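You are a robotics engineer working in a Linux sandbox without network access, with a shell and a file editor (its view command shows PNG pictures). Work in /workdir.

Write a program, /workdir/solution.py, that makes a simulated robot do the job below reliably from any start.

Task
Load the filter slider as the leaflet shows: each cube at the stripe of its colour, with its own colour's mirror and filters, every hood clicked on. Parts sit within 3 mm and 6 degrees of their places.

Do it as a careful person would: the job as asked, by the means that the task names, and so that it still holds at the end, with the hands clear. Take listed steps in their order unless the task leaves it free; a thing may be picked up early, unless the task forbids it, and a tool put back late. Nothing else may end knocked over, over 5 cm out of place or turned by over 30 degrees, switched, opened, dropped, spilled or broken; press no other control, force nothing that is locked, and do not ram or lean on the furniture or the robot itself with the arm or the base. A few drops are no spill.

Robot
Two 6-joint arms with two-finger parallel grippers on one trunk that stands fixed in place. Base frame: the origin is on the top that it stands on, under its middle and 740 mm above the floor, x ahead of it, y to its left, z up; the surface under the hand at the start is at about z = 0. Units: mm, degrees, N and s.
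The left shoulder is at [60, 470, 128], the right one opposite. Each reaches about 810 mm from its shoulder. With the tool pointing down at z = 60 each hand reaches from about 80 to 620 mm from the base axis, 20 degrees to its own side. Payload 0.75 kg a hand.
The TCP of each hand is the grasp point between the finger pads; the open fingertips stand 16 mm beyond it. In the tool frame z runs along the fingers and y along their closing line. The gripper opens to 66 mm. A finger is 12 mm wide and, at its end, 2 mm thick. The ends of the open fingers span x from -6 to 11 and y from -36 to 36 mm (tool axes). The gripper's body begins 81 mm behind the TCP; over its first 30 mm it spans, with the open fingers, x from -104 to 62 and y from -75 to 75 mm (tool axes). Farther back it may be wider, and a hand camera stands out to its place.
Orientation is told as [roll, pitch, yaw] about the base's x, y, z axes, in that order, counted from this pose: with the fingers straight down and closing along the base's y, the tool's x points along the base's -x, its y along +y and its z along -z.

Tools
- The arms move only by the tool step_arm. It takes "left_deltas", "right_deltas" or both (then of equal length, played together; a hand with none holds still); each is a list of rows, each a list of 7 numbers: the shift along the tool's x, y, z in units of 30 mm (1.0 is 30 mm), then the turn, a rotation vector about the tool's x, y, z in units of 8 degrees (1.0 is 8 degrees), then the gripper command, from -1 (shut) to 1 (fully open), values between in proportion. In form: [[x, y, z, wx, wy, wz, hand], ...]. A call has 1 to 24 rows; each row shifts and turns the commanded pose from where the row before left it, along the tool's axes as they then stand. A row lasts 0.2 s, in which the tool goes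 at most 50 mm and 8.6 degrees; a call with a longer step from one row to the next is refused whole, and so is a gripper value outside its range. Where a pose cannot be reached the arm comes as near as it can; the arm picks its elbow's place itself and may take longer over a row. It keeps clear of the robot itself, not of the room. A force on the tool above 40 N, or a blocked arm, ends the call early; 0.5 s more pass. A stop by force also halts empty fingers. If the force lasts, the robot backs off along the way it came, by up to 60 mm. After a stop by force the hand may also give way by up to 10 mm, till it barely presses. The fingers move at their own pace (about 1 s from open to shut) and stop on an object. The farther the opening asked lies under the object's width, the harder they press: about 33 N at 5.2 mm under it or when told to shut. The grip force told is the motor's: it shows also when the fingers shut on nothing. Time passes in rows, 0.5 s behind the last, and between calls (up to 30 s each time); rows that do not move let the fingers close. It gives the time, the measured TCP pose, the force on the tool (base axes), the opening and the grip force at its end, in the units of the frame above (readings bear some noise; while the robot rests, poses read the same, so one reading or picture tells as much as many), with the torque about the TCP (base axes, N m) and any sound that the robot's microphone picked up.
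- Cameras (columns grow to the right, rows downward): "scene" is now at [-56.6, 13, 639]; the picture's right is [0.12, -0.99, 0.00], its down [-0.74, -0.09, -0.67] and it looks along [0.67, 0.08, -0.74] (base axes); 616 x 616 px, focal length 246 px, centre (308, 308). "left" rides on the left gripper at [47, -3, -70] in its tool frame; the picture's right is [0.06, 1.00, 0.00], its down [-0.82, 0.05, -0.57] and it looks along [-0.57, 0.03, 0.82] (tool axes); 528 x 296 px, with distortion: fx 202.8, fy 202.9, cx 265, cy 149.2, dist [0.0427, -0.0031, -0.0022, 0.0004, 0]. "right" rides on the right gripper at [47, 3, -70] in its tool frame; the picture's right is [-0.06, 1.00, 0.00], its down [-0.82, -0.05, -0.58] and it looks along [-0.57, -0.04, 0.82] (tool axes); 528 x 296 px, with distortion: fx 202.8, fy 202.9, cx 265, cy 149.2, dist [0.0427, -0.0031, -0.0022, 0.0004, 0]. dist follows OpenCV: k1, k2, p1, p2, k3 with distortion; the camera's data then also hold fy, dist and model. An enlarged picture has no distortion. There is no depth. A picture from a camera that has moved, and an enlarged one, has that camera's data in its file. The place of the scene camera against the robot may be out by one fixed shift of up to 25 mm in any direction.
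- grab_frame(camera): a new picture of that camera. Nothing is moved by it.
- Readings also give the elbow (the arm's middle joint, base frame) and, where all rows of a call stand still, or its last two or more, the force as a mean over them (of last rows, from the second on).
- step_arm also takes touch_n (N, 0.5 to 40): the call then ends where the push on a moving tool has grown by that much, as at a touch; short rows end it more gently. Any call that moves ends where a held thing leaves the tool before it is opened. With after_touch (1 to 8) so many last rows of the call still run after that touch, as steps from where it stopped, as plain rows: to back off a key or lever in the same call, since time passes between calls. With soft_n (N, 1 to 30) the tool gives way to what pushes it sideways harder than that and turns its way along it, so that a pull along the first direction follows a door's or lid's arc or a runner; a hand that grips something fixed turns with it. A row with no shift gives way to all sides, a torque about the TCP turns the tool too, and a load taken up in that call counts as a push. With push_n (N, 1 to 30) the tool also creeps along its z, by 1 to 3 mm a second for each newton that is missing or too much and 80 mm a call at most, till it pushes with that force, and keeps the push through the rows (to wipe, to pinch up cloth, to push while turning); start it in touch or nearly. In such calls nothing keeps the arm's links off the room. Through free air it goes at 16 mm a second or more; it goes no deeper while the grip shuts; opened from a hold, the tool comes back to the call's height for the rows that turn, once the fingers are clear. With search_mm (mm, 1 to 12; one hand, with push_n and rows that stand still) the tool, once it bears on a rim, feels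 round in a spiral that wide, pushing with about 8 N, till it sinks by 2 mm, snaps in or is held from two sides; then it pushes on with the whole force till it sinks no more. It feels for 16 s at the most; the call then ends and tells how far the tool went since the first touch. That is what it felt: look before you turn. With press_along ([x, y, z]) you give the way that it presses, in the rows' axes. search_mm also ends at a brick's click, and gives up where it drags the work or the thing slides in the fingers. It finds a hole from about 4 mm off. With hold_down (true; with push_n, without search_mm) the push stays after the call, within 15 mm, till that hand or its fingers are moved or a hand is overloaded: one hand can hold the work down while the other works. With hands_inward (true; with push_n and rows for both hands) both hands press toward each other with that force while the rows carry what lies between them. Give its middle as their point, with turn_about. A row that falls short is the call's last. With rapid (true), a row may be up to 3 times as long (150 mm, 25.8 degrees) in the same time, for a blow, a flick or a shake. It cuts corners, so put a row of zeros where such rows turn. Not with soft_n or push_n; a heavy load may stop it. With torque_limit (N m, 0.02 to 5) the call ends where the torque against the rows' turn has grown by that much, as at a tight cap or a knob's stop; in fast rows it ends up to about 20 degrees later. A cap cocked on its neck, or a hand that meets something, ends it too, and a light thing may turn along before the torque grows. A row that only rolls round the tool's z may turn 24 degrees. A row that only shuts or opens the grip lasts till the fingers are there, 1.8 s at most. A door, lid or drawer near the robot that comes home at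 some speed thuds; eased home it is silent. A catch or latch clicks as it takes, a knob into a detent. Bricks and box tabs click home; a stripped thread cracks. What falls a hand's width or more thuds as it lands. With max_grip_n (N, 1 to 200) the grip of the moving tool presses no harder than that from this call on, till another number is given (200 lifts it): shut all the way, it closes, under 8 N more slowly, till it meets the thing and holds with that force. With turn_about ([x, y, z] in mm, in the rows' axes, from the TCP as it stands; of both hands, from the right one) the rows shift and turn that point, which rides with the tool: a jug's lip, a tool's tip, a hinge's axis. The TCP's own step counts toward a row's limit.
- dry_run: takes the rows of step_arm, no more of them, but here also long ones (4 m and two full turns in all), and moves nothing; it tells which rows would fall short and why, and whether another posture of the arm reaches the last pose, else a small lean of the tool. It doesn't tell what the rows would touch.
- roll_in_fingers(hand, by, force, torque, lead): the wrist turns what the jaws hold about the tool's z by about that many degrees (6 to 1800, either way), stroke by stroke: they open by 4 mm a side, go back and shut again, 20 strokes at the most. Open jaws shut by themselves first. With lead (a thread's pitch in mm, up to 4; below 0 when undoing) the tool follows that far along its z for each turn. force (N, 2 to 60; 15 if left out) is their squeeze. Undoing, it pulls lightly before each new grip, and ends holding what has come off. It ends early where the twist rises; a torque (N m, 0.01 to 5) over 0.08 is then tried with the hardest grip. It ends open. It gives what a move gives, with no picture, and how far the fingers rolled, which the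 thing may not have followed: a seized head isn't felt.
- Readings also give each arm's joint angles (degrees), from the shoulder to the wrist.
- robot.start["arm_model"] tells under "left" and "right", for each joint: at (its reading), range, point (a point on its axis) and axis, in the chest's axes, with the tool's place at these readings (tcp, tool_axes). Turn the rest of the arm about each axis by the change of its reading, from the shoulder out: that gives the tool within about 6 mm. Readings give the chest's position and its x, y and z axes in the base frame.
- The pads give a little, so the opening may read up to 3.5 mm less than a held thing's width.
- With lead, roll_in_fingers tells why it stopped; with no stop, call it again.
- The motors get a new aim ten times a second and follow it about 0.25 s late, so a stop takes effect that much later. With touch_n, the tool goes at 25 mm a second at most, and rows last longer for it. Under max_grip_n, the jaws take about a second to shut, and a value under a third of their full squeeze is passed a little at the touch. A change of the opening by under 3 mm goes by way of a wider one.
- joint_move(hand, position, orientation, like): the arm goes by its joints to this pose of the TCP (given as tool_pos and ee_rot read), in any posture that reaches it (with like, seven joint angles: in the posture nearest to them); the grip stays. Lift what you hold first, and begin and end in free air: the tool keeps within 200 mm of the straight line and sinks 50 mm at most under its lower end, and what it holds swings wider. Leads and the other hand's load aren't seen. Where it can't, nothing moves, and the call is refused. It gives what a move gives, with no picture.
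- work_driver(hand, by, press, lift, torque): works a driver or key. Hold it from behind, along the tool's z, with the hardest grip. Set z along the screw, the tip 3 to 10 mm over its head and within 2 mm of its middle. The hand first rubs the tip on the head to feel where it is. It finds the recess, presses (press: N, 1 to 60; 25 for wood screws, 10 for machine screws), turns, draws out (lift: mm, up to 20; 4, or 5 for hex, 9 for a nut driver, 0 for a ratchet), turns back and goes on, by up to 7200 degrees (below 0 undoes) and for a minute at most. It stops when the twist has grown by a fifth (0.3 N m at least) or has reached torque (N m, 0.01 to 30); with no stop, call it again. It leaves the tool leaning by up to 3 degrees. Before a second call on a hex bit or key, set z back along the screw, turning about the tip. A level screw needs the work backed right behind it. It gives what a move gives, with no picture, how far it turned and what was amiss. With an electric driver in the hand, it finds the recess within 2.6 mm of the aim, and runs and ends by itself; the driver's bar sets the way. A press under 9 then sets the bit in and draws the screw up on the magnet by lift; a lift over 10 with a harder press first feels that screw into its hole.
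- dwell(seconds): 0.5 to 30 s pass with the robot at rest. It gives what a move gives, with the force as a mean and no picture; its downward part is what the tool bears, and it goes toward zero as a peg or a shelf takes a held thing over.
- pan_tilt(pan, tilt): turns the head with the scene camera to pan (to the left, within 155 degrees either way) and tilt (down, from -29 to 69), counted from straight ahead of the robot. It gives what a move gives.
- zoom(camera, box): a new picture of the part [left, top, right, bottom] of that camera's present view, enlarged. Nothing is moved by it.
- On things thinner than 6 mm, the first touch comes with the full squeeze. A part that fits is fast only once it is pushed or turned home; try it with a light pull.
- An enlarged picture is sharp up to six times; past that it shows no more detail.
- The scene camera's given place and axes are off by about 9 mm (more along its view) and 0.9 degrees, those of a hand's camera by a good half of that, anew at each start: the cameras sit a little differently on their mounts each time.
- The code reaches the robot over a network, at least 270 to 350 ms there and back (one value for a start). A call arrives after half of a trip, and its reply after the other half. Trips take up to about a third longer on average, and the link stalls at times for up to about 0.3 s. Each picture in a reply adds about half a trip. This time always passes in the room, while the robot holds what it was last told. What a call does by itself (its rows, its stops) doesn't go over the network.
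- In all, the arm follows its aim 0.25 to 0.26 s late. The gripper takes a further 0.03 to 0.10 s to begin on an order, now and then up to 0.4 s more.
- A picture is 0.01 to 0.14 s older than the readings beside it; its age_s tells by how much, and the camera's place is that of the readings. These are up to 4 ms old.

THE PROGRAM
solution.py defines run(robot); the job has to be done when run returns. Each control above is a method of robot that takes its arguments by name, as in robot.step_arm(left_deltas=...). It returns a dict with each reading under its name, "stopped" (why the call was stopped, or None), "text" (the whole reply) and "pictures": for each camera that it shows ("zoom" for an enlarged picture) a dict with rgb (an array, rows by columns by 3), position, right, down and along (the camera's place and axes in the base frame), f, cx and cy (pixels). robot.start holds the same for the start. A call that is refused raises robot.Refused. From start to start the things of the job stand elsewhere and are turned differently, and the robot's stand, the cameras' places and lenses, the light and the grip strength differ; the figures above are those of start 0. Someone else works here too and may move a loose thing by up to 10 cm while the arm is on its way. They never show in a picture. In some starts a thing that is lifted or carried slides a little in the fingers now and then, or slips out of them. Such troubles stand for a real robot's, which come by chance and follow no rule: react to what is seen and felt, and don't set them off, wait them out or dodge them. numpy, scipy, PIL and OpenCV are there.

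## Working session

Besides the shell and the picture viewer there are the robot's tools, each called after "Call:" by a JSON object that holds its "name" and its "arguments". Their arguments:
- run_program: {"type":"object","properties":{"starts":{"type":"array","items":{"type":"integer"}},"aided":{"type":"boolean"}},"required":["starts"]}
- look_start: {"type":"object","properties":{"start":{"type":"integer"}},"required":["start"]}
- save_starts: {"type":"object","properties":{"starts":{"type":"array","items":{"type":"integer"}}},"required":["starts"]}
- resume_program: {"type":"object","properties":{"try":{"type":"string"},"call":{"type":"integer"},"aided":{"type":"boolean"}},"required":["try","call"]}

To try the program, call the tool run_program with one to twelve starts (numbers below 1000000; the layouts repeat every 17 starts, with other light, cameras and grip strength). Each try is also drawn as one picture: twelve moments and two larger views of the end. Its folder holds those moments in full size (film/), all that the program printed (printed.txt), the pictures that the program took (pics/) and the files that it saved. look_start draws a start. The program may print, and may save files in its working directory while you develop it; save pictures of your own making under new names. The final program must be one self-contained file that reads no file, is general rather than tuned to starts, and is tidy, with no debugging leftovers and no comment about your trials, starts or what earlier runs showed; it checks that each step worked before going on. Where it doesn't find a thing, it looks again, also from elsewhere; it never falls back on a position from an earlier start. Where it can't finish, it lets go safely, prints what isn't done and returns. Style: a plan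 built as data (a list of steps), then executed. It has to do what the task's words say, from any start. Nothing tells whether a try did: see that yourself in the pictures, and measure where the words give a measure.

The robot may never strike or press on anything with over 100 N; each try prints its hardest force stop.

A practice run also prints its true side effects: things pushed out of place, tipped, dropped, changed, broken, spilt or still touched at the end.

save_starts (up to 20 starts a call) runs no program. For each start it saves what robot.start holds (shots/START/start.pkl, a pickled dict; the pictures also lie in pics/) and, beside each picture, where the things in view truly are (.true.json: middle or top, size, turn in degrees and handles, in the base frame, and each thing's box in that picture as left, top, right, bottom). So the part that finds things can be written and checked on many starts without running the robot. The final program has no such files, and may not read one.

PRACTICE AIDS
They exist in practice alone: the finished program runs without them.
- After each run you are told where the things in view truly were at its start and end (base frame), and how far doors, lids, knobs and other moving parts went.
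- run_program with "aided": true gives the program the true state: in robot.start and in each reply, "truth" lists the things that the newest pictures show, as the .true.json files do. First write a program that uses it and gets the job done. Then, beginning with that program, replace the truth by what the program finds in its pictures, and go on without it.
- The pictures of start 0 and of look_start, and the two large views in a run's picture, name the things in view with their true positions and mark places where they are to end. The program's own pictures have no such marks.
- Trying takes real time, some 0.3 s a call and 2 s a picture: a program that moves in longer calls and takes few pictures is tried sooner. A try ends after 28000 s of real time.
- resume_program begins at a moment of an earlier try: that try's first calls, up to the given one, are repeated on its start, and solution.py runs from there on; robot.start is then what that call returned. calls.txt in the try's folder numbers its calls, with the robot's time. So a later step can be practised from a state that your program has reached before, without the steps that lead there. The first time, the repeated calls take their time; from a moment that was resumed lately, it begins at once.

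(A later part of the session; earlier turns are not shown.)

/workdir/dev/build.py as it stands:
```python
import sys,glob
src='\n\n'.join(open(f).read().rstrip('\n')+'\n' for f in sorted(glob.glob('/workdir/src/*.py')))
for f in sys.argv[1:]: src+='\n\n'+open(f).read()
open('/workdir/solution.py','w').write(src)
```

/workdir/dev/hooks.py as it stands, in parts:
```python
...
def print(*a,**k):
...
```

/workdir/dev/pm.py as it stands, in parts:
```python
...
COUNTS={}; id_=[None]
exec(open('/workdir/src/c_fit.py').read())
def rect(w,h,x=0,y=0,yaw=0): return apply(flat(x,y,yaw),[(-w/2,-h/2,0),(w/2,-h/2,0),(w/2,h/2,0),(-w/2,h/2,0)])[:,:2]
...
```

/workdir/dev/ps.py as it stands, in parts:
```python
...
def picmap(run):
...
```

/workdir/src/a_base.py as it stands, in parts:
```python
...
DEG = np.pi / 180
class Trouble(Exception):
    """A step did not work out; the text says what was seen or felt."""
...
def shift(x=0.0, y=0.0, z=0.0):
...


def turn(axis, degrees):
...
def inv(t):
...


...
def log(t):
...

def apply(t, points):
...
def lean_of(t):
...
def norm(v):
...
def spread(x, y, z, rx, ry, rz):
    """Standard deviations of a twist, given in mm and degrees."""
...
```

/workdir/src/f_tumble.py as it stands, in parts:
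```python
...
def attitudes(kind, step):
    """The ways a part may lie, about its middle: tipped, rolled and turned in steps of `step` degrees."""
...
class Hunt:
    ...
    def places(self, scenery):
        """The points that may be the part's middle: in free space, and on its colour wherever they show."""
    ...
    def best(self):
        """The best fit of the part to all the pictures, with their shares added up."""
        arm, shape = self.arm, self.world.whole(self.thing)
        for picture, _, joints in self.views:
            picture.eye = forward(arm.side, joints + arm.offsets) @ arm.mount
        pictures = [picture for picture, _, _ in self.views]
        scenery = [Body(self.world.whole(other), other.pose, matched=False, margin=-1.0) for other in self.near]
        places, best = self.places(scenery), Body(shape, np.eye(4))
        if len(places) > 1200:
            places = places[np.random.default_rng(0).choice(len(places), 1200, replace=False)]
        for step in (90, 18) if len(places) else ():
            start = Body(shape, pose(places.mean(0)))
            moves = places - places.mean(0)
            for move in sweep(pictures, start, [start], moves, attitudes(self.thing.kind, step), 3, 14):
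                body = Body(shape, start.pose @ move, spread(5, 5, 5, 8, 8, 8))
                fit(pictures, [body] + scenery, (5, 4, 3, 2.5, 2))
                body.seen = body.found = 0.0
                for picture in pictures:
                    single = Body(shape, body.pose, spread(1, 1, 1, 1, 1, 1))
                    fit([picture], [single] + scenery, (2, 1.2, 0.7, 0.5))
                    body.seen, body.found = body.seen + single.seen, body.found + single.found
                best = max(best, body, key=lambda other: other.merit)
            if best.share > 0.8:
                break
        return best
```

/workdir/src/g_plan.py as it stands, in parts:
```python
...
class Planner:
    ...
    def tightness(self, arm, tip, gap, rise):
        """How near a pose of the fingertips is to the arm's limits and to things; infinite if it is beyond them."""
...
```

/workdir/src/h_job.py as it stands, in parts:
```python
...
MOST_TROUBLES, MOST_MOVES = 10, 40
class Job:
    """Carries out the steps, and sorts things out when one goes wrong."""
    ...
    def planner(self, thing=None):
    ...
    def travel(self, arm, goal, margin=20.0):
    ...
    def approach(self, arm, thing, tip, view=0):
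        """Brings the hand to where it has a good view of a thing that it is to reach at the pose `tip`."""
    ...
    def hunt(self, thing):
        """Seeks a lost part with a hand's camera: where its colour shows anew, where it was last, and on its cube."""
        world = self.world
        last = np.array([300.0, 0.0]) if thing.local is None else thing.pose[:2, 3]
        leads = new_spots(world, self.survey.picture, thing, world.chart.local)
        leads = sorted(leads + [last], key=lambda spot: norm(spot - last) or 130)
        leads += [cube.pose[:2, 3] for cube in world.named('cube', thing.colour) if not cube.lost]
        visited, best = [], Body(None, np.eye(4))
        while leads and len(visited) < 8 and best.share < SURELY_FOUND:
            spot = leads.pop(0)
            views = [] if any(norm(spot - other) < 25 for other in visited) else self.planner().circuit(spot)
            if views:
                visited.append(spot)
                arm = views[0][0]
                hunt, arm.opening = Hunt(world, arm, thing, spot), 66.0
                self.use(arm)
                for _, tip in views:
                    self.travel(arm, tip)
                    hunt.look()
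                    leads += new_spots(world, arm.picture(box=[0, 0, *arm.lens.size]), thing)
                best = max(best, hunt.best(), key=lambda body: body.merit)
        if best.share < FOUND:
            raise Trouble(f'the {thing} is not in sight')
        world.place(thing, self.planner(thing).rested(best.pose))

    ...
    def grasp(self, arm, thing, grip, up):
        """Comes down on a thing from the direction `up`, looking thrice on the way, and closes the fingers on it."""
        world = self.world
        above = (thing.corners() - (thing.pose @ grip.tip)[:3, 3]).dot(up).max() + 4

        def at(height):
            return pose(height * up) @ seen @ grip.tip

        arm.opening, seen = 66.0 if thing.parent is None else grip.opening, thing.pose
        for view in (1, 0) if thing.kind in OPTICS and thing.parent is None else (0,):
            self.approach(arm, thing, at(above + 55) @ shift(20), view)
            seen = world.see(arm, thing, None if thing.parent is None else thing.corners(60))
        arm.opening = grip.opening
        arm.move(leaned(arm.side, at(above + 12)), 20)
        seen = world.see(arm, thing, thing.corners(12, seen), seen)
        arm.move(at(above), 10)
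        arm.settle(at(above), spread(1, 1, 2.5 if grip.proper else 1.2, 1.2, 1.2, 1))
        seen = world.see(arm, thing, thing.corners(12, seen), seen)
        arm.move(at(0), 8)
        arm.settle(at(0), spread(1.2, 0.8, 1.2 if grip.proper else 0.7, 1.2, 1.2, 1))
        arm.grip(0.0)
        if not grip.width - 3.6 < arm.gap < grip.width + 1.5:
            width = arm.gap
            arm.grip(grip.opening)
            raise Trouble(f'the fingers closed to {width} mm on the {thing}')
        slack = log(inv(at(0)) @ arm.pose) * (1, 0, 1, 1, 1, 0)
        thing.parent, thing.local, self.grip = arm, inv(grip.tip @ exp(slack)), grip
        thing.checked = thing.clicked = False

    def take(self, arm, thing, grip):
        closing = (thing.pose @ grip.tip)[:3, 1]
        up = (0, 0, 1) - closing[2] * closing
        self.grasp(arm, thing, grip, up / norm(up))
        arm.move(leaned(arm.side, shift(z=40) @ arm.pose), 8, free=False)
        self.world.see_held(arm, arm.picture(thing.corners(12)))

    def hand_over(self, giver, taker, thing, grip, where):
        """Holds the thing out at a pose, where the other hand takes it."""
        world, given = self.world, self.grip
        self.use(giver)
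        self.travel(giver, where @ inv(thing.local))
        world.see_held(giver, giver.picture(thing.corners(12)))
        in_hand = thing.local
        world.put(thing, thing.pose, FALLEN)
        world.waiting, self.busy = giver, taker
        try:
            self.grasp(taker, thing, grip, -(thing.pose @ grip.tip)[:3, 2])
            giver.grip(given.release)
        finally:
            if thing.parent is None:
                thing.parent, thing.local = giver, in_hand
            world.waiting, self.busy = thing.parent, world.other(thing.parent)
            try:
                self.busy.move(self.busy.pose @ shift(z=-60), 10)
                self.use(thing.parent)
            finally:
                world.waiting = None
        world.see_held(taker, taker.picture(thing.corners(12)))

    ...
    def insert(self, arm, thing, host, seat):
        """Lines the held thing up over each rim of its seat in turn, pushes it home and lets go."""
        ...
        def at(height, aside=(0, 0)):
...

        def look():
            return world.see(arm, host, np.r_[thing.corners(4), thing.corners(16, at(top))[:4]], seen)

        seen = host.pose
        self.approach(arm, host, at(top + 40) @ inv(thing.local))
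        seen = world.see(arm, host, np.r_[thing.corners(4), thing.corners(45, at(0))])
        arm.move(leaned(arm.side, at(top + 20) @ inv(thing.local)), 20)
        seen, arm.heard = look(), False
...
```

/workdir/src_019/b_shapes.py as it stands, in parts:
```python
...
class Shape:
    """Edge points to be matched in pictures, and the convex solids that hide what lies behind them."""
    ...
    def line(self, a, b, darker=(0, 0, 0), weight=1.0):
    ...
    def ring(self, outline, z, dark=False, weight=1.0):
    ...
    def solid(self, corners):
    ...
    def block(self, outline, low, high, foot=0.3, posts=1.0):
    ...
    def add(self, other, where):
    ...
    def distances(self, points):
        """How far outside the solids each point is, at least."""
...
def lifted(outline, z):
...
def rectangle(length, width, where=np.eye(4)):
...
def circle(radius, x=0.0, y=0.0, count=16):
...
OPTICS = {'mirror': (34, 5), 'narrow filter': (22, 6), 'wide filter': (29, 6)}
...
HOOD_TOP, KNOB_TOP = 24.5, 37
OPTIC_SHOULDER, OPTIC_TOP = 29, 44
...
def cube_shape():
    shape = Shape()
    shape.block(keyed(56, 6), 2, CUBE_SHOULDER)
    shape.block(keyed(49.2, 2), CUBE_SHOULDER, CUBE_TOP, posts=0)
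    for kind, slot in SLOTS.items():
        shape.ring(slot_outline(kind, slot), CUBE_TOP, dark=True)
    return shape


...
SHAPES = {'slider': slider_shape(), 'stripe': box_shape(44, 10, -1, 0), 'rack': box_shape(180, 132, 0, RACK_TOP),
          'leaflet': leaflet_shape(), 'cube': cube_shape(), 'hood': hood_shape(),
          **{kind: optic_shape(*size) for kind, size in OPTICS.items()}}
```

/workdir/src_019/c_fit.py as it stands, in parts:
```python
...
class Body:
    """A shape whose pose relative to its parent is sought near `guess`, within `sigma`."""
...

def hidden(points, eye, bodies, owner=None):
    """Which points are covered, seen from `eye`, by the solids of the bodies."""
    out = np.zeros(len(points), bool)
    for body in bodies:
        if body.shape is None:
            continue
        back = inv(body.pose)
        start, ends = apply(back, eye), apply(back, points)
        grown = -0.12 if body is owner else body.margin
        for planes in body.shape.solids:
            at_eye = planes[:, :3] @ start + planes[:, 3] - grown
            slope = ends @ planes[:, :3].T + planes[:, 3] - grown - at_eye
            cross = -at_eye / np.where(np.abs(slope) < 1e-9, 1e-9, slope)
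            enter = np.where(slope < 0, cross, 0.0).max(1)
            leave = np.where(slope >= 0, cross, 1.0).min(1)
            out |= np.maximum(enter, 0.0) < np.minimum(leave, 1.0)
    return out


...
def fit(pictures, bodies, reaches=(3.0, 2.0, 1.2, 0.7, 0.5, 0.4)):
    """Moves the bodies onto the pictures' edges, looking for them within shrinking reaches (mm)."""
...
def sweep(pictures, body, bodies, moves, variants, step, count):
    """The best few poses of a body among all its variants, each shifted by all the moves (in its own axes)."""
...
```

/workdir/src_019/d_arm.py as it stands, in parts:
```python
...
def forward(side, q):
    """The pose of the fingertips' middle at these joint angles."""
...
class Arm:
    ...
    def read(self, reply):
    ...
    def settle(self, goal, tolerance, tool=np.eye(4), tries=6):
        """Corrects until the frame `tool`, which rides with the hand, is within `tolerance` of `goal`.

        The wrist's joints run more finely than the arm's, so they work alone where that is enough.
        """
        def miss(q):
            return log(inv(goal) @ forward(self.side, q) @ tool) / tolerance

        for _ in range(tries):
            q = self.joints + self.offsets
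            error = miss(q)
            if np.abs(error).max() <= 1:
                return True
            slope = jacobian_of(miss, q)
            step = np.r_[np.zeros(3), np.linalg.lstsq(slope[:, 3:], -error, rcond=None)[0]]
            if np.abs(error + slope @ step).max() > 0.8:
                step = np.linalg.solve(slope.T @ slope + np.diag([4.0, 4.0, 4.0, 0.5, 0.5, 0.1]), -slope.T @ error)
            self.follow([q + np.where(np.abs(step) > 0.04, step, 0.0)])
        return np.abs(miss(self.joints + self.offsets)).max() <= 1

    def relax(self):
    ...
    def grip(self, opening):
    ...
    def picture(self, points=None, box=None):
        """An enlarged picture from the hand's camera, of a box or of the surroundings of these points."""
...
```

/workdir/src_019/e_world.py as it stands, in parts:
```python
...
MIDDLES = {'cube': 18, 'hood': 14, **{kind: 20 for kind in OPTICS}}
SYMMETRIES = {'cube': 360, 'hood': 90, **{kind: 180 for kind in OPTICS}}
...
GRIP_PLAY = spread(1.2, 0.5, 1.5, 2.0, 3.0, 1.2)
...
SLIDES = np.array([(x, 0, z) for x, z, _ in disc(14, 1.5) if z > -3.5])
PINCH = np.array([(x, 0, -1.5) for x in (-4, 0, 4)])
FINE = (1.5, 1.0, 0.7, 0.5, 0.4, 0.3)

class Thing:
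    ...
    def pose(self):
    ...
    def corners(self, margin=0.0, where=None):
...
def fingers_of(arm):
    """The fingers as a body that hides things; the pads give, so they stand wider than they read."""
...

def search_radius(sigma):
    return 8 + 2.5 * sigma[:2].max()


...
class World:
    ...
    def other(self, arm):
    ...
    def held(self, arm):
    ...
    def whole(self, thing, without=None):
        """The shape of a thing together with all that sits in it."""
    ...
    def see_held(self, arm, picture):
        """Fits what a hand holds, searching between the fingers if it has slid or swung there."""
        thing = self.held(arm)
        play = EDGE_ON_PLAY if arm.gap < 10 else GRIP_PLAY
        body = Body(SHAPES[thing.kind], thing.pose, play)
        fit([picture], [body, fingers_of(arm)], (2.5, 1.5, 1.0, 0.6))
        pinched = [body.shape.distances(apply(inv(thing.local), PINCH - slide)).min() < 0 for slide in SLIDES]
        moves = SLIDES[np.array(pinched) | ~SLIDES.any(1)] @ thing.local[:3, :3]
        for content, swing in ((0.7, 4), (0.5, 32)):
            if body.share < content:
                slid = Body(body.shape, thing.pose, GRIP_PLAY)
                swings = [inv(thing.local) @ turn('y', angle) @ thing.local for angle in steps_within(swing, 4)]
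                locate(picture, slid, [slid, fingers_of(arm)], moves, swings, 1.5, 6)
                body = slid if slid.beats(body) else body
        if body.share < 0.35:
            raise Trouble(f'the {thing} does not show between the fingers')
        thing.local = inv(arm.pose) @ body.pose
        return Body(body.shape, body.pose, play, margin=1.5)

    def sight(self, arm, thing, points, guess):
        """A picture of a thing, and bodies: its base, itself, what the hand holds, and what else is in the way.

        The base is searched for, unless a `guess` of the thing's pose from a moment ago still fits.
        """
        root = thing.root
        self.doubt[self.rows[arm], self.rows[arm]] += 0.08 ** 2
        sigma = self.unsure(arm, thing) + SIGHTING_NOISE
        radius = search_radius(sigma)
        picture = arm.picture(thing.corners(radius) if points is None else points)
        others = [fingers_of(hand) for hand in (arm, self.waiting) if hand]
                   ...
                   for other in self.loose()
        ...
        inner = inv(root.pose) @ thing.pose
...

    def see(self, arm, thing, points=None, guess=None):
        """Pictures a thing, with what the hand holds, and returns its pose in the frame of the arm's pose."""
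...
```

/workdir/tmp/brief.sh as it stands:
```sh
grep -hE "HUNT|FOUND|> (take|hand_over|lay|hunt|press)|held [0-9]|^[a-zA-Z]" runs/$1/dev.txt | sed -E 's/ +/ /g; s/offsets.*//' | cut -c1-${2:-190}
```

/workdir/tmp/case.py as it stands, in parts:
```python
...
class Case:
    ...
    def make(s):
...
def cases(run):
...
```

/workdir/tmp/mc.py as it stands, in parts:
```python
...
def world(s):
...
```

```bash
cd /workdir && python - <<'E'
import sys,cv2,numpy as np
sys.path.insert(0,'dev'); from ps import picmap
ims=[]
for run,ns in (('019_start300',(85,87,95)),('019_start305',(70,74,78)),('019_start306',(147,152,156)),('019_start307',(27,29,48))):
    m=picmap(run)
    for n in ns:
        n=min(k for k in m if k>=n); im=cv2.resize(cv2.imread(m[n]),(475,266))
        for c,w in (((0,0,0),3),((255,255,255),1)): cv2.putText(im,run[-3:]+' %d'%n,(4,16),0,.5,c,w,cv2.LINE_AA)
        ims.append(im)
cv2.imwrite('tmp/a.png',np.vstack([np.hstack(ims[k:k+3]) for k in range(0,12,3)]))
E
sed -n 85,109p runs/019_start300/calls.txt | tr '\n' ';'
```

```text
85 174.9 s zoom;86 177.1 s step_arm;87 177.4 s zoom;88 178.7 s step_arm;89 179.9 s step_arm;90 181.2 s step_arm;91 182.4 s step_arm;92 183.6 s step_arm;93 184.8 s step_arm;94 186.0 s step_arm;95 186.3 s zoom;96 188.9 s step_arm;97 189.9 s step_arm;98 191.1 s step_arm;99 192.3 s step_arm;100 193.6 s step_arm;101 194.8 s step_arm;102 196.0 s step_arm;103 197.2 s step_arm;104 198.4 s step_arm;105 201.4 s step_arm;106 206.0 s step_arm;107 210.4 s step_arm;108 212.0 s step_arm;109 213.1 s joint_move;
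```

View /workdir/tmp/a.png

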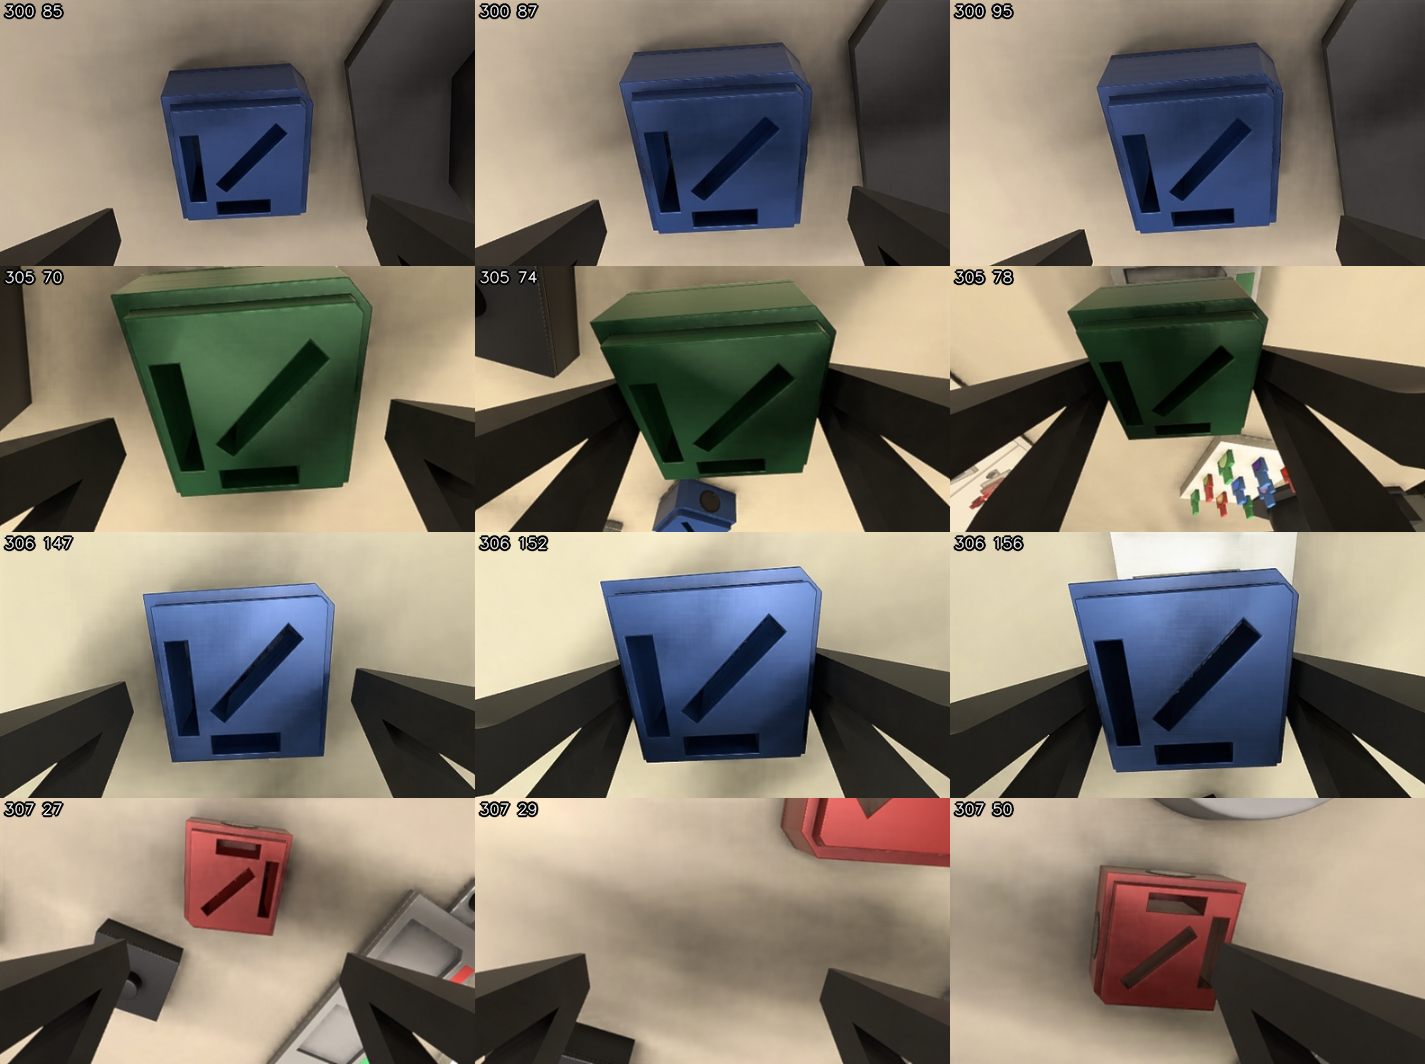

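```bash
cd /workdir && grep -h "settle True" runs/01[568]_start*/dev.txt | wc -l; grep -h "settle False" runs/01[568]_start*/dev.txt | sed -E 's/ +/ /g' | awk '{gsub(/[\[\]]/,""); m=0; for(i=4;i<=9;i++){v=$i<0?-$i:$i; if(v>m)m=v}; print m, $0}' | sort -rn | head -12; grep -h "held [0-9]" runs/016_start204/dev.txt | sed -E 's/ +/ /g; s/offsets.*//' | cut -c1-100 | sed -n '1,5p;13,15p'
```

```text
1037
2.38  settle False 7s -0.02 -0.72 -2.38 0.26 -0.21 0.1 
2.2  settle False 10s  0.17 -0.52 2.2 -0.01 0.38 -0.26
1.75  settle False 10s -1.75 -1.05 -0.76 0.32 -0.14 0.2 
1.5  settle False 10s -1.5 -1.35 -1.1 -0.05 -0.29 -0.18
1.4  settle False 10s  0.22 0.76 -1.4 0.42 -0.15 0.22
1.37  settle False 10s  1.37 0.97 -1.29 0.07 -0.32 -0.17
1.34  settle False 10s  0.97 0.72 1.34 -0.17 0.39 -0.08
1.33  settle False 11s  0. 0.12 -0.03 -0.41 1.33 -0.07
1.31  settle False 11s  0.15 1.31 -1.24 0.24 -0. 0.15
1.29  settle False 12s  0.75 0.48 0.72 -0.6 1.29 0.05
1.15  settle False 11s -1.15 1.15 0.18 0.42 0.61 -0.36
1.1  settle False 11s  0.06 0.23 0.4 -0.77 -1.1 0.09
 held 4 held 379/424 [ 0.06 -0.11 0.52 -0.15 -0.49 0.16] gap 55.3 
 held 13 held 359/407 [ 0.07 0.93 -0.24 -0.25 -0.14 -0.58] gap 55.5 
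 held 17 held 392/425 [-0.64 0.02 0.89 0.2 0.42 0.01] gap 55.3 
 held 26 held 356/405 [ 0.4 -0.05 0.3 -0.13 -0.25 -0.2 ] gap 55.3 
 held 35 held 152/164 [-1.25 -0.15 -0.16 -0. 1.47 -0.46] gap 4.0 
 held 112 held 139/147 [-0.96 -0.1 0.37 0.05 0.16 -0.02] gap 4.8 
 held 121 held 213/214 [-0.12 -0.04 -0.03 -0.06 -1.22 0.01] gap 55.2 
 held 125 held 202/214 [ 0.45 -0.07 -0.2 -0.11 0.24 -0.18] gap 55.1 
```

```bash
cd /workdir && cat > tmp/sub.py <<'E'
def sub(f,a,b):
    f='/workdir/src/'+f; s=open(f).read(); assert s.count(a)==1,(f,a,s.count(a)); open(f,'w').write(s.replace(a,b))
E
python - <<'E'
exec(open('/workdir/tmp/sub.py').read())
sub('b_shapes.py','''    shape = Shape()
    shape.block(rectangle(56, 56), 0, HOOD_TOP, foot=0)
    shape.ring(rectangle(56, 56), 0, dark=True)
    shape.ring(rectangle(50, 50), 0, dark=True)
    shape.solid(np.r_[lifted(circle(8), HOOD_TOP), lifted(circle(8), KNOB_TOP)])
''','''    """A box that is open below, with a chamfer inside its rim and a knob on its roof."""
    shape, outside, inside = Shape(), rectangle(56, 56), rectangle(50.2, 50.2)
    wall = [(28, 0), (27, 0), (25.1, 1.75), (25.1, HOOD_TOP), (28, HOOD_TOP)]
    for yaw, corner in zip(range(0, 360, 90), outside):
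        shape.solid(apply(turn('z', yaw), [(x, y, z) for x, z in wall for y in (-28, 28)]))
        shape.line((*corner, 0), (*corner, HOOD_TOP))
    shape.block(outside, 22, HOOD_TOP, foot=0, posts=0)
    shape.ring(outside, 0, dark=True)
    shape.ring(inside, 1.75, dark=True)
    shape.ring(inside, 22)
    shape.solid(np.r_[lifted(circle(8), HOOD_TOP), lifted(circle(8), KNOB_TOP)])
''')
sub('e_world.py','''PINCH = np.array([(x, 0, -1.5) for x in (-4, 0, 4)])
''','')
sub('e_world.py','''        pinched = [body.shape.distances(apply(inv(thing.local), PINCH - slide)).min() < 0 for slide in SLIDES]
''','''        pads = np.array([(x, y * arm.gap, -1.5) for x in (-4, 0, 4) for y in (-0.48, 0, 0.48)])
        pinched = [body.shape.distances(apply(inv(thing.local), pads - slide)).min() < 0 for slide in SLIDES]
''')
sub('e_world.py','''def search_radius(sigma):''','''def lookalikes(kind):
    """The turns of a part that leave its main body where it is; the first is no turn."""
    if kind in OPTICS:
        core, turns = shift(z=OPTIC_SHOULDER / 2), [turn('y', angle) for angle in range(0, 360, 90)]
    else:
        core = shift(z=HOOD_TOP / 2 if kind == 'hood' else MIDDLES[kind])
        turns = [turn('x', flip) @ turn('z', yaw) for flip in (0, 180) for yaw in range(0, SYMMETRIES[kind], 90)]
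    return [core @ turned @ inv(core) for turned in turns]


def search_radius(sigma):''')
E
cat > tmp/flip4.py <<'E'
exec(open('/workdir/tmp/case.py').read())
for run in sys.argv[1:]:
    cs=cases(run); k=0
    for n,c in cs.items():
        th=c.d['world']['things']; h=[t for t in th if isinstance(t['parent'],tuple) and t['kind'] in('cube','hood')]
        if c.fn=='see' and h:
            k+=1
            if k%5!=1: continue
            w,arm,t=c.make(); thing=w.held(arm)
            if not thing: continue
            pic=arm.picture(thing.corners(12)); w.see_held(arm,pic)
            bs=[Body(SHAPES[thing.kind],thing.pose@o,GRIP_PLAY) for o in lookalikes(thing.kind)]
            for b in bs: fit([pic],[b,fingers_of(arm)],(2.5,1.5,1.0,0.6))
            print(run[-3:],n,thing,[int(b.merit) for b in bs])
E
python tmp/flip4.py 016_start204 016_start209 018_start231
```

```text
204 5 red cube [223, 94, 117, 113, 9, 67, 29, 28]
204 19 green cube [255, 130, 146, 136, 23, 59, 36, 35]
204 29 blue cube [197, 111, 116, 110, 46, 52, 42, 37]
204 129 hood [145, 94]
204 143 hood [144, 94]
204 148 hood [134, 101]
204 158 hood [143, 77]
209 5 red cube [186, 113, 104, 118, 9, 25, 23, 23]
209 19 green cube [226, 142, 124, 122, 29, 34, 25, 36]
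209 24 green cube [205, 128, 104, 110, 48, 49, 34, 33]
209 38 blue cube [208, 132, 114, 119, 41, 39, 32, 28]
209 144 hood [129, 83]
209 158 hood [147, 95]
209 163 hood [110, 70]
209 177 hood [137, 74]
231 22 red cube [244, 131, 133, 148, 37, 57, 57, 42]
231 47 green cube [172, 104, 114, 109, 31, 41, 49, 40]
231 62 blue cube [205, 114, 116, 118, 31, 39, 42, 31]
231 246 hood [140, 83]
231 256 hood [141, 85]
231 266 hood [139, 90]
231 271 hood [105, 65]
```

```bash
cd /workdir && python - <<'E'
exec(open('/workdir/tmp/sub.py').read())
sub('e_world.py','''        for content, swing in ((0.7, 4), (0.5, 32)):''','''        for content, swing in ((0.7, 4), (0.5, 32), (0.35, 180)):''')
sub('e_world.py','''    def sight(self, arm, thing, points, guess):''','''    def check_held(self, arm):
        """Pictures what a hand holds; for a cube or a hood, makes sure that it is not some other way round."""
        thing = self.held(arm)
        picture = arm.picture(thing.corners(12))
        self.see_held(arm, picture)
        if thing.kind not in OPTICS:
            ways = [Body(SHAPES[thing.kind], thing.pose @ turned, GRIP_PLAY) for turned in lookalikes(thing.kind)]
            for body in ways:
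                fit([picture], [body, fingers_of(arm)], (2.5, 1.5, 1.0, 0.6))
            best = max(ways, key=lambda body: body.merit)
            if best.merit > ways[0].merit + 20:
                thing.local = inv(arm.pose) @ best.pose
                raise Trouble(f'the {thing} is another way round than it seemed')

    def sight(self, arm, thing, points, guess):''')
sub('h_job.py','''        self.world.see_held(arm, arm.picture(thing.corners(12)))

    def hand_over''','''        self.world.check_held(arm)

    def hand_over''')
sub('h_job.py','''        world.see_held(giver, giver.picture(thing.corners(12)))''','''        world.check_held(giver)''')
sub('h_job.py','''        world.see_held(taker, taker.picture(thing.corners(12)))''','''        world.check_held(taker)''')
sub('h_job.py','''        self.world.see_held(arm, arm.picture(thing.corners(12)))
        self.lower''','''        self.world.check_held(arm)
        self.lower''')
sub('h_job.py','''        arm.move(at(above), 10)
        arm.settle(at(above), spread(1, 1, 2.5 if grip.proper else 1.2, 1.2, 1.2, 1))
        seen = world.see(arm, thing, thing.corners(12, seen), seen)
        arm.move(at(0), 8)
        arm.settle(at(0), spread(1.2, 0.8, 1.2 if grip.proper else 0.7, 1.2, 1.2, 1))
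''','''        arm.reach(at(above), 10, spread(1, 1, 2.5 if grip.proper else 1.2, 1.2, 1.2, 1))
        seen = world.see(arm, thing, thing.corners(12, seen), seen)
        arm.reach(at(0), 8, spread(1.2, 0.8, 1.2 if grip.proper else 0.7, 1.2, 1.2, 1))
''')
sub('d_arm.py','''                return True
''','''                break
''')
sub('d_arm.py','''        return np.abs(miss(self.joints + self.offsets)).max() <= 1
''','''
    def reach(self, goal, pace, tolerance):
        """Moves the fingertips to a pose exactly."""
        self.move(goal, pace)
        self.settle(goal, tolerance)
        short = norm((goal - self.pose)[:3, 3])
        if short > 5:
            raise Trouble(f'the {self.side} hand stays {short:.0f} mm short of its goal')
''')
sub('h_job.py','''        def look():
            return world.see(arm, host, np.r_[thing.corners(4), thing.corners(16, at(top))[:4]], seen)

        seen = host.pose
        self.approach(arm, host, at(top + 40) @ inv(thing.local))
        seen = world.see(arm, host, np.r_[thing.corners(4), thing.corners(45, at(0))])
''','''        def look(first=False):
            round_seat = thing.corners(45, at(0)) if first else thing.corners(16, at(top))[:4]
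            where = world.see(arm, host, np.r_[thing.corners(4), round_seat], None if first else seen)
            if norm(log(inv(planned) @ thing.local)[3:]) > 15 * DEG:
                raise Trouble(f'the {thing} has swung in the fingers')
            return where

        seen, planned = host.pose, thing.local
        self.approach(arm, host, at(top + 40) @ inv(thing.local))
        seen = look(first=True)
''')
sub('f_tumble.py','''        for step in (90, 18) if len(places) else ():
            start = Body(shape, pose(places.mean(0)))
            moves = places - places.mean(0)
            for move in sweep(pictures, start, [start], moves, attitudes(self.thing.kind, step), 3, 14):
                body = Body(shape, start.pose @ move, spread(5, 5, 5, 8, 8, 8))
                fit(pictures, [body] + scenery, (5, 4, 3, 2.5, 2))
                body.seen = body.found = 0.0
                for picture in pictures:
                    single = Body(shape, body.pose, spread(1, 1, 1, 1, 1, 1))
                    fit([picture], [single] + scenery, (2, 1.2, 0.7, 0.5))
                    body.seen, body.found = body.seen + single.seen, body.found + single.found
                best = max(best, body, key=lambda other: other.merit)
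            if best.share > 0.8:
                break
        return best
''','''
        def fitted(guess):
            body = Body(shape, guess, spread(5, 5, 5, 8, 8, 8))
            fit(pictures, [body] + scenery, (5, 4, 3, 2.5, 2))
            body.seen = body.found = 0.0
            for picture in pictures:
                single = Body(shape, body.pose, spread(1, 1, 1, 1, 1, 1))
                fit([picture], [single] + scenery, (2, 1.2, 0.7, 0.5))
                body.seen, body.found = body.seen + single.seen, body.found + single.found
            return body

        for step in (90, 18) if len(places) else ():
            start = Body(shape, pose(places.mean(0)))
            moves = sweep(pictures, start, [start], places - places.mean(0), attitudes(kind, step), 3, 14)
            best = likeliest([best] + [fitted(start.pose @ move) for move in moves])
            best = likeliest([best] + [fitted(best.pose @ turned) for turned in lookalikes(kind)[1:]])
            if best.share > 0.8:
                break
        return best
''')
sub('f_tumble.py','''        arm, shape = self.arm, self.world.whole(self.thing)
''','''        arm, kind, shape = self.arm, self.thing.kind, self.world.whole(self.thing)
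''')
sub('c_fit.py','''def hidden(points, eye, bodies, owner=None):''','''def likeliest(bodies):
    return max(bodies, key=lambda body: body.merit)


def hidden(points, eye, bodies, owner=None):''')
sub('e_world.py','''            best = max(ways, key=lambda body: body.merit)
''','''            best = likeliest(ways)
''')
sub('h_job.py','''                best = max(best, hunt.best(), key=lambda body: body.merit)''','''                best = likeliest([best, hunt.best()])''')
E
sed -i 's/    t0=self.reply\[.time.\]; ok=_settle0(self,goal,tol,tool,tries); print(.       settle.,ok,/    t0=self.reply["time"]; _settle0(self,goal,tol,tool,tries); ok=np.abs(log(inv(goal)@self.pose@tool)\/tol).max()<=1; print("       settle",ok,/' dev/hooks.py; grep -n "settle" dev/hooks.py; cat tmp/replay.py | head -40
```

```text
90:_settle0=Arm.settle
91:def _settle(self,goal,tol,tool=np.eye(4),tries=6):
92:    t0=self.reply["time"]; _settle0(self,goal,tol,tool,tries); ok=np.abs(log(inv(goal)@self.pose@tool)/tol).max()<=1; print("       settle",ok,'%.0fs'%(self.reply['time']-t0),_tw(inv(goal)@self.pose@tool)); return ok
93:Arm.settle=_settle
exec(open('/workdir/tmp/case.py').read())
# replays all looks of the given runs with the present code; lists Troubles and big changes of the held pose
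for run in sys.argv[1:]:
    t0=time.time(); C=cases(run); bad=0
    for n,c in C.items():
        w,arm,t=c.make(); h=w.held(arm); b=h.local if h else None
        try:
            r=getattr(w,c.fn)(arm,t,*c.args)
            if c.fn=='see_seated' and (r is None or not is_small(r)): print(run,n,'SEAT',t,None if r is None else tw(r))
        except Trouble as e: print(run,n,e); continue
        if h and np.abs(tw(inv(b)@h.local)/(1.5,1.5,2,3,3,3)).max()>1: print(run,n,h,'gap %.0f'%arm.gap,tw(inv(b)@h.local))
    print(run,len(C),time.time()-t0)
```

```bash
cd /workdir && cat > dev/exp7.py <<'E'
# ---- dev: cubes and hoods only; parts are turned over and dropped at their first take
PLAN=[s for s in PLAN if s.kind in ('cube','hood')]; MOST_TROUBLES=6
_rng=np.random.default_rng(); _had=set(); _take1=Job.take
def _take(self,arm,thing,grip):
    _take1(self,arm,thing,grip)
    first=id(thing) not in _had; _had.add(id(thing))
    if not first or _rng.random()>(1 if thing.kind=='hood' else 0.35): return
    pl=self.planner(thing)
    for k in range(200000):
        q=_rng.uniform((-70,-40,60,-92,60,-150),(70,50,160,92,110,150)); tip=forward(arm.side,q)
        if not(200<tip[0,3]<450 and abs(tip[1,3])<380 and 100<tip[2,3]<170 and abs(tip[2,1])<0.3): continue
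        if lean_of(tip@thing.local)>(100 if k<100000 else 80) and pl.tightness(arm,tip,66,0)<1.5 and pl.room.distances(np.array([[*tip[:2,3],10.]]))[0]>60: break
    else: print('NO DROP POSE'); return
    print('DROP',thing,'at',tip[:3,3],'lean %.0f'%lean_of(tip@thing.local))
    self.travel(arm,tip); arm.grip(66.0); arm.grip(0.0)
    raise Trouble('FAKE drop')
Job.take=_take
E
python tmp/replay.py 016_start204 016_start209 && python dev/build.py dev/hooks.py dev/exp7.py
```

```text
016_start204 143 116.59682440757751
016_start209 5 red cube gap 55 [-0.48 -0.49 -7.41 -1.04 -1.53  0.11]
016_start209 159 120.49432563781738
```

Call:
{"name": "run_program", "arguments": {"starts": [240,241,242,243], "aided": true}}

```text
start 240: the program ran to its end; ended at 1668 s after 674 calls; force stops 0; side effects: fs cube blue was dropped, not set down; fs hood blue was dropped, not set down; fs cube red was dropped, not set down; picture: runs/020_start240/film.png
truly, at the start (base frame, mm): filter slider middle [252.0, 0.0, 13.0], turned -178.0 degrees; filter cube middle [229.0, -263.0, 18.0], turned 156.0 degrees; mirror middle [185.0, 298.0, 27.0], turned -82.0 degrees; narrow filter middle [241.0, 246.0, 27.0], turned -82.0 degrees; wide filter middle [233.0, 305.0, 27.0], turned -82.0 degrees; filter cube middle [214.0, -427.0, 18.0], turned -68.0 degrees; mirror middle [289.0, 252.0, 27.0], turned -82.0 degrees; narrow filter middle [177.0, 358.0, 27.0], turned -82.0 degrees; wide filter middle [272.0, 371.0, 27.0], turned -82.0 degrees; filter cube middle [126.0, -153.0, 18.0], turned -125.0 degrees; mirror middle [224.0, 364.0, 27.0], turned -82.0 degrees; narrow filter middle [280.0, 312.0, 27.0], turned -82.0 degrees; wide filter middle [194.0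, 239.0, 27.0], turned -82.0 degrees; light hood middle [281.0, -172.0, 19.0], turned 4.0 degrees; light hood middle [351.0, -274.0, 19.0], turned -125.0 degrees; light hood middle [495.0, -340.0, 19.0], turned -88.0 degrees
truly, at the end (base frame, mm): filter slider middle [252.0, 0.0, 13.0], turned -178.0 degrees; filter cube middle [344.0, -4.0, 27.0], turned -178.0 degrees; mirror middle [185.0, 298.0, 27.0], turned -82.0 degrees; narrow filter middle [241.0, 246.0, 27.0], turned -82.0 degrees; wide filter middle [233.0, 305.0, 27.0], turned -82.0 degrees; filter cube middle [266.0, -6.0, 27.0], turned -178.0 degrees; mirror middle [289.0, 252.0, 27.0], turned -82.0 degrees; narrow filter middle [177.0, 358.0, 27.0], turned -82.0 degrees; wide filter middle [272.0, 371.0, 27.0], turned -82.0 degrees; filter cube middle [188.0, -8.0, 27.0], turned -179.0 degrees; mirror middle [224.0, 364.0, 27.0], turned -82.0 degrees; narrow filter middle [280.0, 312.0, 27.0], turned -82.0 degrees; wide filter middle [194.0, 239.0, 27.0], turned -82.0 degrees; light hood middle [310.0, -239.0, 21.0], turned -96.0 degrees; light hood middle [353.0, -274.0, 19.0], turned -125.0 degrees; light hood middle [495.0, -340.0, 19.0], turned -88.0 degrees
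t=80 DROP red cube at [ 395.48 -372.71  138.59] lean 93
t=129 red cube: FAKE drop
t=222 red cube: the red cube is another way round than it seemed
t=272 red cube: the red cube does not show where it was expected
t=278 red cube: the right arm was stopped: stopped in row 11 (right hand): the held thing left the tool; the commanded pose is now the measured one
t=429 DROP green cube at [ 286.25 -356.7   123.06] lean 85
t=470 green cube: FAKE drop
t=725 DROP blue cube at [ 219.77 -258.68  150.75] lean 81
t=769 blue cube: FAKE drop
t=1089 DROP hood at [ 208.65 -295.66  155.82] lean 94
t=1129 red hood: FAKE drop
t=1199 red hood: there is no way to bring the hood to its place
t=1258 red hood: there is no way to bring the hood to its place
t=1324 red hood: there is no way to bring the hood to its place
t=1388 red hood: there is no way to bring the hood to its place
t=1452 red hood: there is no way to bring the hood to its place
t=1517 red hood: there is no way to bring the hood to its place
t=1517 FAILED Step(kind='hood', colour='red')
t=1545 green hood: there is no way to bring the hood to its place
t=1575 green hood: the hood is not in sight
t=1598 green hood: row 1 steps farther than a row can; nothing moved
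t=1598 green hood: row 1 steps farther than a row can; nothing moved
t=1604 green hood: row 1 steps farther than a row can; nothing moved
t=1604 green hood: row 1 steps farther than a row can; nothing moved
t=1645 green hood: the hood is not in sight
t=1645 FAILED Step(kind='hood', colour='green')
t=1667 Not done: green hood, blue hood

start 241: the program ran to its end; ended at 1124 s after 543 calls; force stops 0; side effects: none; picture: runs/020_start241/film.png
truly, at the start (base frame, mm): filter slider middle [222.0, 9.0, 13.0], turned -60.0 degrees; filter cube middle [186.0, -336.0, 18.0], turned 15.0 degrees; mirror middle [280.0, 255.0, 27.0], turned -59.0 degrees; narrow filter middle [352.0, 228.0, 27.0], turned -59.0 degrees; wide filter middle [321.0, 280.0, 27.0], turned -59.0 degrees; filter cube middle [291.0, -384.0, 18.0], turned 156.0 degrees; mirror middle [393.0, 253.0, 27.0], turned -59.0 degrees; narrow filter middle [249.0, 307.0, 27.0], turned -59.0 degrees; wide filter middle [331.0, 356.0, 27.0], turned -59.0 degrees; filter cube middle [205.0, -190.0, 18.0], turned 179.0 degrees; mirror middle [290.0, 331.0, 27.0], turned -59.0 degrees; narrow filter middle [362.0, 304.0, 27.0], turned -59.0 degrees; wide filter middle [310.0, 204.0, 27.0], turned -59.0 degrees; light hood middle [415.0, -174.0, 19.0], turned -155.0 degrees; light hood middle [387.0, -318.0, 19.0], turned 124.0 degrees; light hood middle [518.0, -347.0, 19.0], turned -118.0 degrees
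truly, at the end (base frame, mm): filter slider middle [222.0, 9.0, 13.0], turned -60.0 degrees; filter cube middle [181.0, 91.0, 27.0], turned -59.0 degrees; mirror middle [280.0, 255.0, 27.0], turned -59.0 degrees; narrow filter middle [352.0, 228.0, 27.0], turned -59.0 degrees; wide filter middle [321.0, 280.0, 27.0], turned -59.0 degrees; filter cube middle [221.0, 24.0, 27.0], turned -60.0 degrees; mirror middle [393.0, 253.0, 27.0], turned -59.0 degrees; narrow filter middle [249.0, 307.0, 27.0], turned -59.0 degrees; wide filter middle [331.0, 356.0, 27.0], turned -59.0 degrees; filter cube middle [260.0, -44.0, 27.0], turned -59.0 degrees; mirror middle [290.0, 331.0, 27.0], turned -59.0 degrees; narrow filter middle [362.0, 304.0, 27.0], turned -59.0 degrees; wide filter middle [310.0, 204.0, 27.0], turned -59.0 degrees; light hood middle [181.0, 91.0, 58.0], turned -149.0 degrees; light hood middle [387.0, -318.0, 19.0], turned 124.0 degrees; light hood middle [518.0, -347.0, 19.0], turned -118.0 degrees
t=248 DROP hood at [ 225.74 -288.21  110.88] lean 80
t=291 red hood: FAKE drop
t=409 red hood: the hood is another way round than it seemed
t=455 red hood: the hood does not show where it was expected
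t=500 red hood: the hood does not show where it was expected
t=549 red hood: the hood does not show where it was expected
t=599 red hood: the hood does not show where it was expected
t=706 red hood: the hood is another way round than it seemed
t=706 FAILED Step(kind='hood', colour='red')
t=741 green hood: the hood does not show where it was expected
t=922 green hood: there is no way to bring the hood to its place
t=933 green hood: there is no way to bring the hood to its place
t=933 green hood: there is no way to bring the hood to its place
t=933 green hood: there is no way to bring the hood to its place
t=933 green hood: there is no way to bring the hood to its place
t=933 green hood: there is no way to bring the hood to its place
t=933 FAILED Step(kind='hood', colour='green')
t=1123 The slider is loaded.

start 242: the program ran to its end; ended at 1886 s after 918 calls; force stops 0; side effects: none; picture: runs/020_start242/film.png
truly, at the start (base frame, mm): filter slider middle [149.0, 115.0, 13.0], turned 99.0 degrees; filter cube middle [167.0, -105.0, 18.0], turned -35.0 degrees; mirror middle [292.0, 312.0, 27.0], turned -100.0 degrees; narrow filter middle [329.0, 244.0, 27.0], turned -100.0 degrees; wide filter middle [340.0, 303.0, 27.0], turned -100.0 degrees; filter cube middle [144.0, -308.0, 18.0], turned 25.0 degrees; mirror middle [376.0, 236.0, 27.0], turned -100.0 degrees; narrow filter middle [303.0, 371.0, 27.0], turned -100.0 degrees; wide filter middle [398.0, 354.0, 27.0], turned -100.0 degrees; filter cube middle [263.0, -127.0, 18.0], turned -159.0 degrees; mirror middle [350.0, 362.0, 27.0], turned -100.0 degrees; narrow filter middle [387.0, 295.0, 27.0], turned -100.0 degrees; wide filter middle [281.0, 253.0, 27.0], turned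 -100.0 degrees; light hood middle [338.0, 6.0, 19.0], turned 55.0 degrees; light hood middle [368.0, -120.0, 19.0], turned -72.0 degrees; light hood middle [410.0, -203.0, 19.0], turned -4.0 degrees
truly, at the end (base frame, mm): filter slider middle [149.0, 115.0, 13.0], turned 99.0 degrees; filter cube middle [157.0, 24.0, 27.0], turned 99.0 degrees; mirror middle [292.0, 312.0, 27.0], turned -100.0 degrees; narrow filter middle [329.0, 244.0, 27.0], turned -100.0 degrees; wide filter middle [340.0, 303.0, 27.0], turned -100.0 degrees; filter cube middle [144.0, 101.0, 27.0], turned 99.0 degrees; mirror middle [376.0, 236.0, 27.0], turned -100.0 degrees; narrow filter middle [303.0, 371.0, 27.0], turned -100.0 degrees; wide filter middle [398.0, 354.0, 27.0], turned -100.0 degrees; filter cube middle [132.0, 178.0, 27.0], turned 99.0 degrees; mirror middle [350.0, 362.0, 27.0], turned -100.0 degrees; narrow filter middle [387.0, 295.0, 27.0], turned -100.0 degrees; wide filter middle [281.0, 253.0, 27.0], turned -100.0 degrees; light hood middle [132.0, 178.0, 58.0], turned 99.0 degrees; light hood middle [157.0, 24.0, 58.0], turned -81.0 degrees; light hood middle [410.0, -203.0, 19.0], turned -4.0 degrees
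t=130 red cube: the left arm was stopped: stopped in row 10 (left hand): the held thing left the tool; the commanded pose is now the measured one
t=328 green cube: the green cube does not show where it was expected
t=432 DROP blue cube at [ 446.14 -358.81  158.05] lean 91
t=465 blue cube: FAKE drop
t=670 blue cube: the blue cube is another way round than it seemed
t=717 blue cube: the blue cube does not show where it was expected
t=781 blue cube: the blue cube does not show where it was expected
t=844 blue cube: the blue cube is another way round than it seemed
t=1035 NO DROP POSE
t=1134 DROP hood at [ 286.09 -265.44  167.56] lean 106
t=1178 green hood: FAKE drop
t=1334 green hood: the hood is another way round than it seemed
t=1343 green hood: there is no way to bring the hood to its place
t=1343 green hood: there is no way to bring the hood to its place
t=1343 green hood: there is no way to bring the hood to its place
t=1343 green hood: there is no way to bring the hood to its place
t=1343 green hood: there is no way to bring the hood to its place
t=1343 FAILED Step(kind='hood', colour='green')
t=1588 blue hood: the hood does not go into its place
t=1683 blue hood: the hood does not go into its place
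t=1717 blue hood: the hood is another way round than it seemed
t=1885 The slider is loaded.

start 243: the program ran to its end; ended at 1816 s after 644 calls; force stops 0; side effects: none; picture: runs/020_start243/film.png
truly, at the start (base frame, mm): filter slider middle [354.0, 107.0, 13.0], turned -90.0 degrees; filter cube middle [309.0, -226.0, 18.0], turned 7.0 degrees; mirror middle [289.0, 386.0, 27.0], turned -97.0 degrees; narrow filter middle [330.0, 320.0, 27.0], turned -97.0 degrees; wide filter middle [337.0, 380.0, 27.0], turned -97.0 degrees; filter cube middle [297.0, -349.0, 18.0], turned 49.0 degrees; mirror middle [378.0, 315.0, 27.0], turned -97.0 degrees; narrow filter middle [296.0, 445.0, 27.0], turned -97.0 degrees; wide filter middle [392.0, 434.0, 27.0], turned -97.0 degrees; filter cube middle [324.0, -112.0, 18.0], turned 163.0 degrees; mirror middle [344.0, 440.0, 27.0], turned -97.0 degrees; narrow filter middle [385.0, 374.0, 27.0], turned -97.0 degrees; wide filter middle [282.0, 326.0, 27.0], turned -97.0 degrees; light hood middle [506.0, -110.0, 19.0], turned -23.0 degrees; light hood middle [594.0, -197.0, 19.0], turned -82.0 degrees; light hood middle [543.0, -358.0, 19.0], turned 81.0 degrees
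truly, at the end (base frame, mm): filter slider middle [354.0, 107.0, 13.0], turned -90.0 degrees; filter cube middle [190.0, -390.0, 18.0], turned 3.0 degrees; mirror middle [289.0, 386.0, 27.0], turned -97.0 degrees; narrow filter middle [330.0, 320.0, 27.0], turned -97.0 degrees; wide filter middle [337.0, 380.0, 27.0], turned -97.0 degrees; filter cube middle [360.0, 120.0, 27.0], turned -89.0 degrees; mirror middle [378.0, 315.0, 27.0], turned -97.0 degrees; narrow filter middle [296.0, 445.0, 27.0], turned -97.0 degrees; wide filter middle [392.0, 434.0, 27.0], turned -97.0 degrees; filter cube middle [361.0, 43.0, 27.0], turned -89.0 degrees; mirror middle [344.0, 440.0, 27.0], turned -97.0 degrees; narrow filter middle [385.0, 374.0, 27.0], turned -97.0 degrees; wide filter middle [282.0, 326.0, 27.0], turned -97.0 degrees; light hood middle [506.0, -110.0, 19.0], turned -23.0 degrees; light hood middle [595.0, -197.0, 19.0], turned -81.0 degrees; light hood middle [543.0, -358.0, 19.0], turned 81.0 degrees
t=148 DROP green cube at [ 412.17 -277.85  141.88] lean 94
t=193 green cube: FAKE drop
t=420 DROP blue cube at [ 290.79 -307.81  157.08] lean 87
t=455 blue cube: FAKE drop
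t=735 blue cube: the blue cube is not in sight
t=967 blue cube: the blue cube is not in sight
t=1257 blue cube: the blue cube does not show where it was expected
t=1410 blue cube: the blue cube is not in sight
t=1594 blue cube: the blue cube is not in sight
t=1778 blue cube: the blue cube is not in sight
t=1778 FAILED Step(kind='cube', colour='blue')
t=1815 Not done: blue cube, red hood, green hood, blue hood
```

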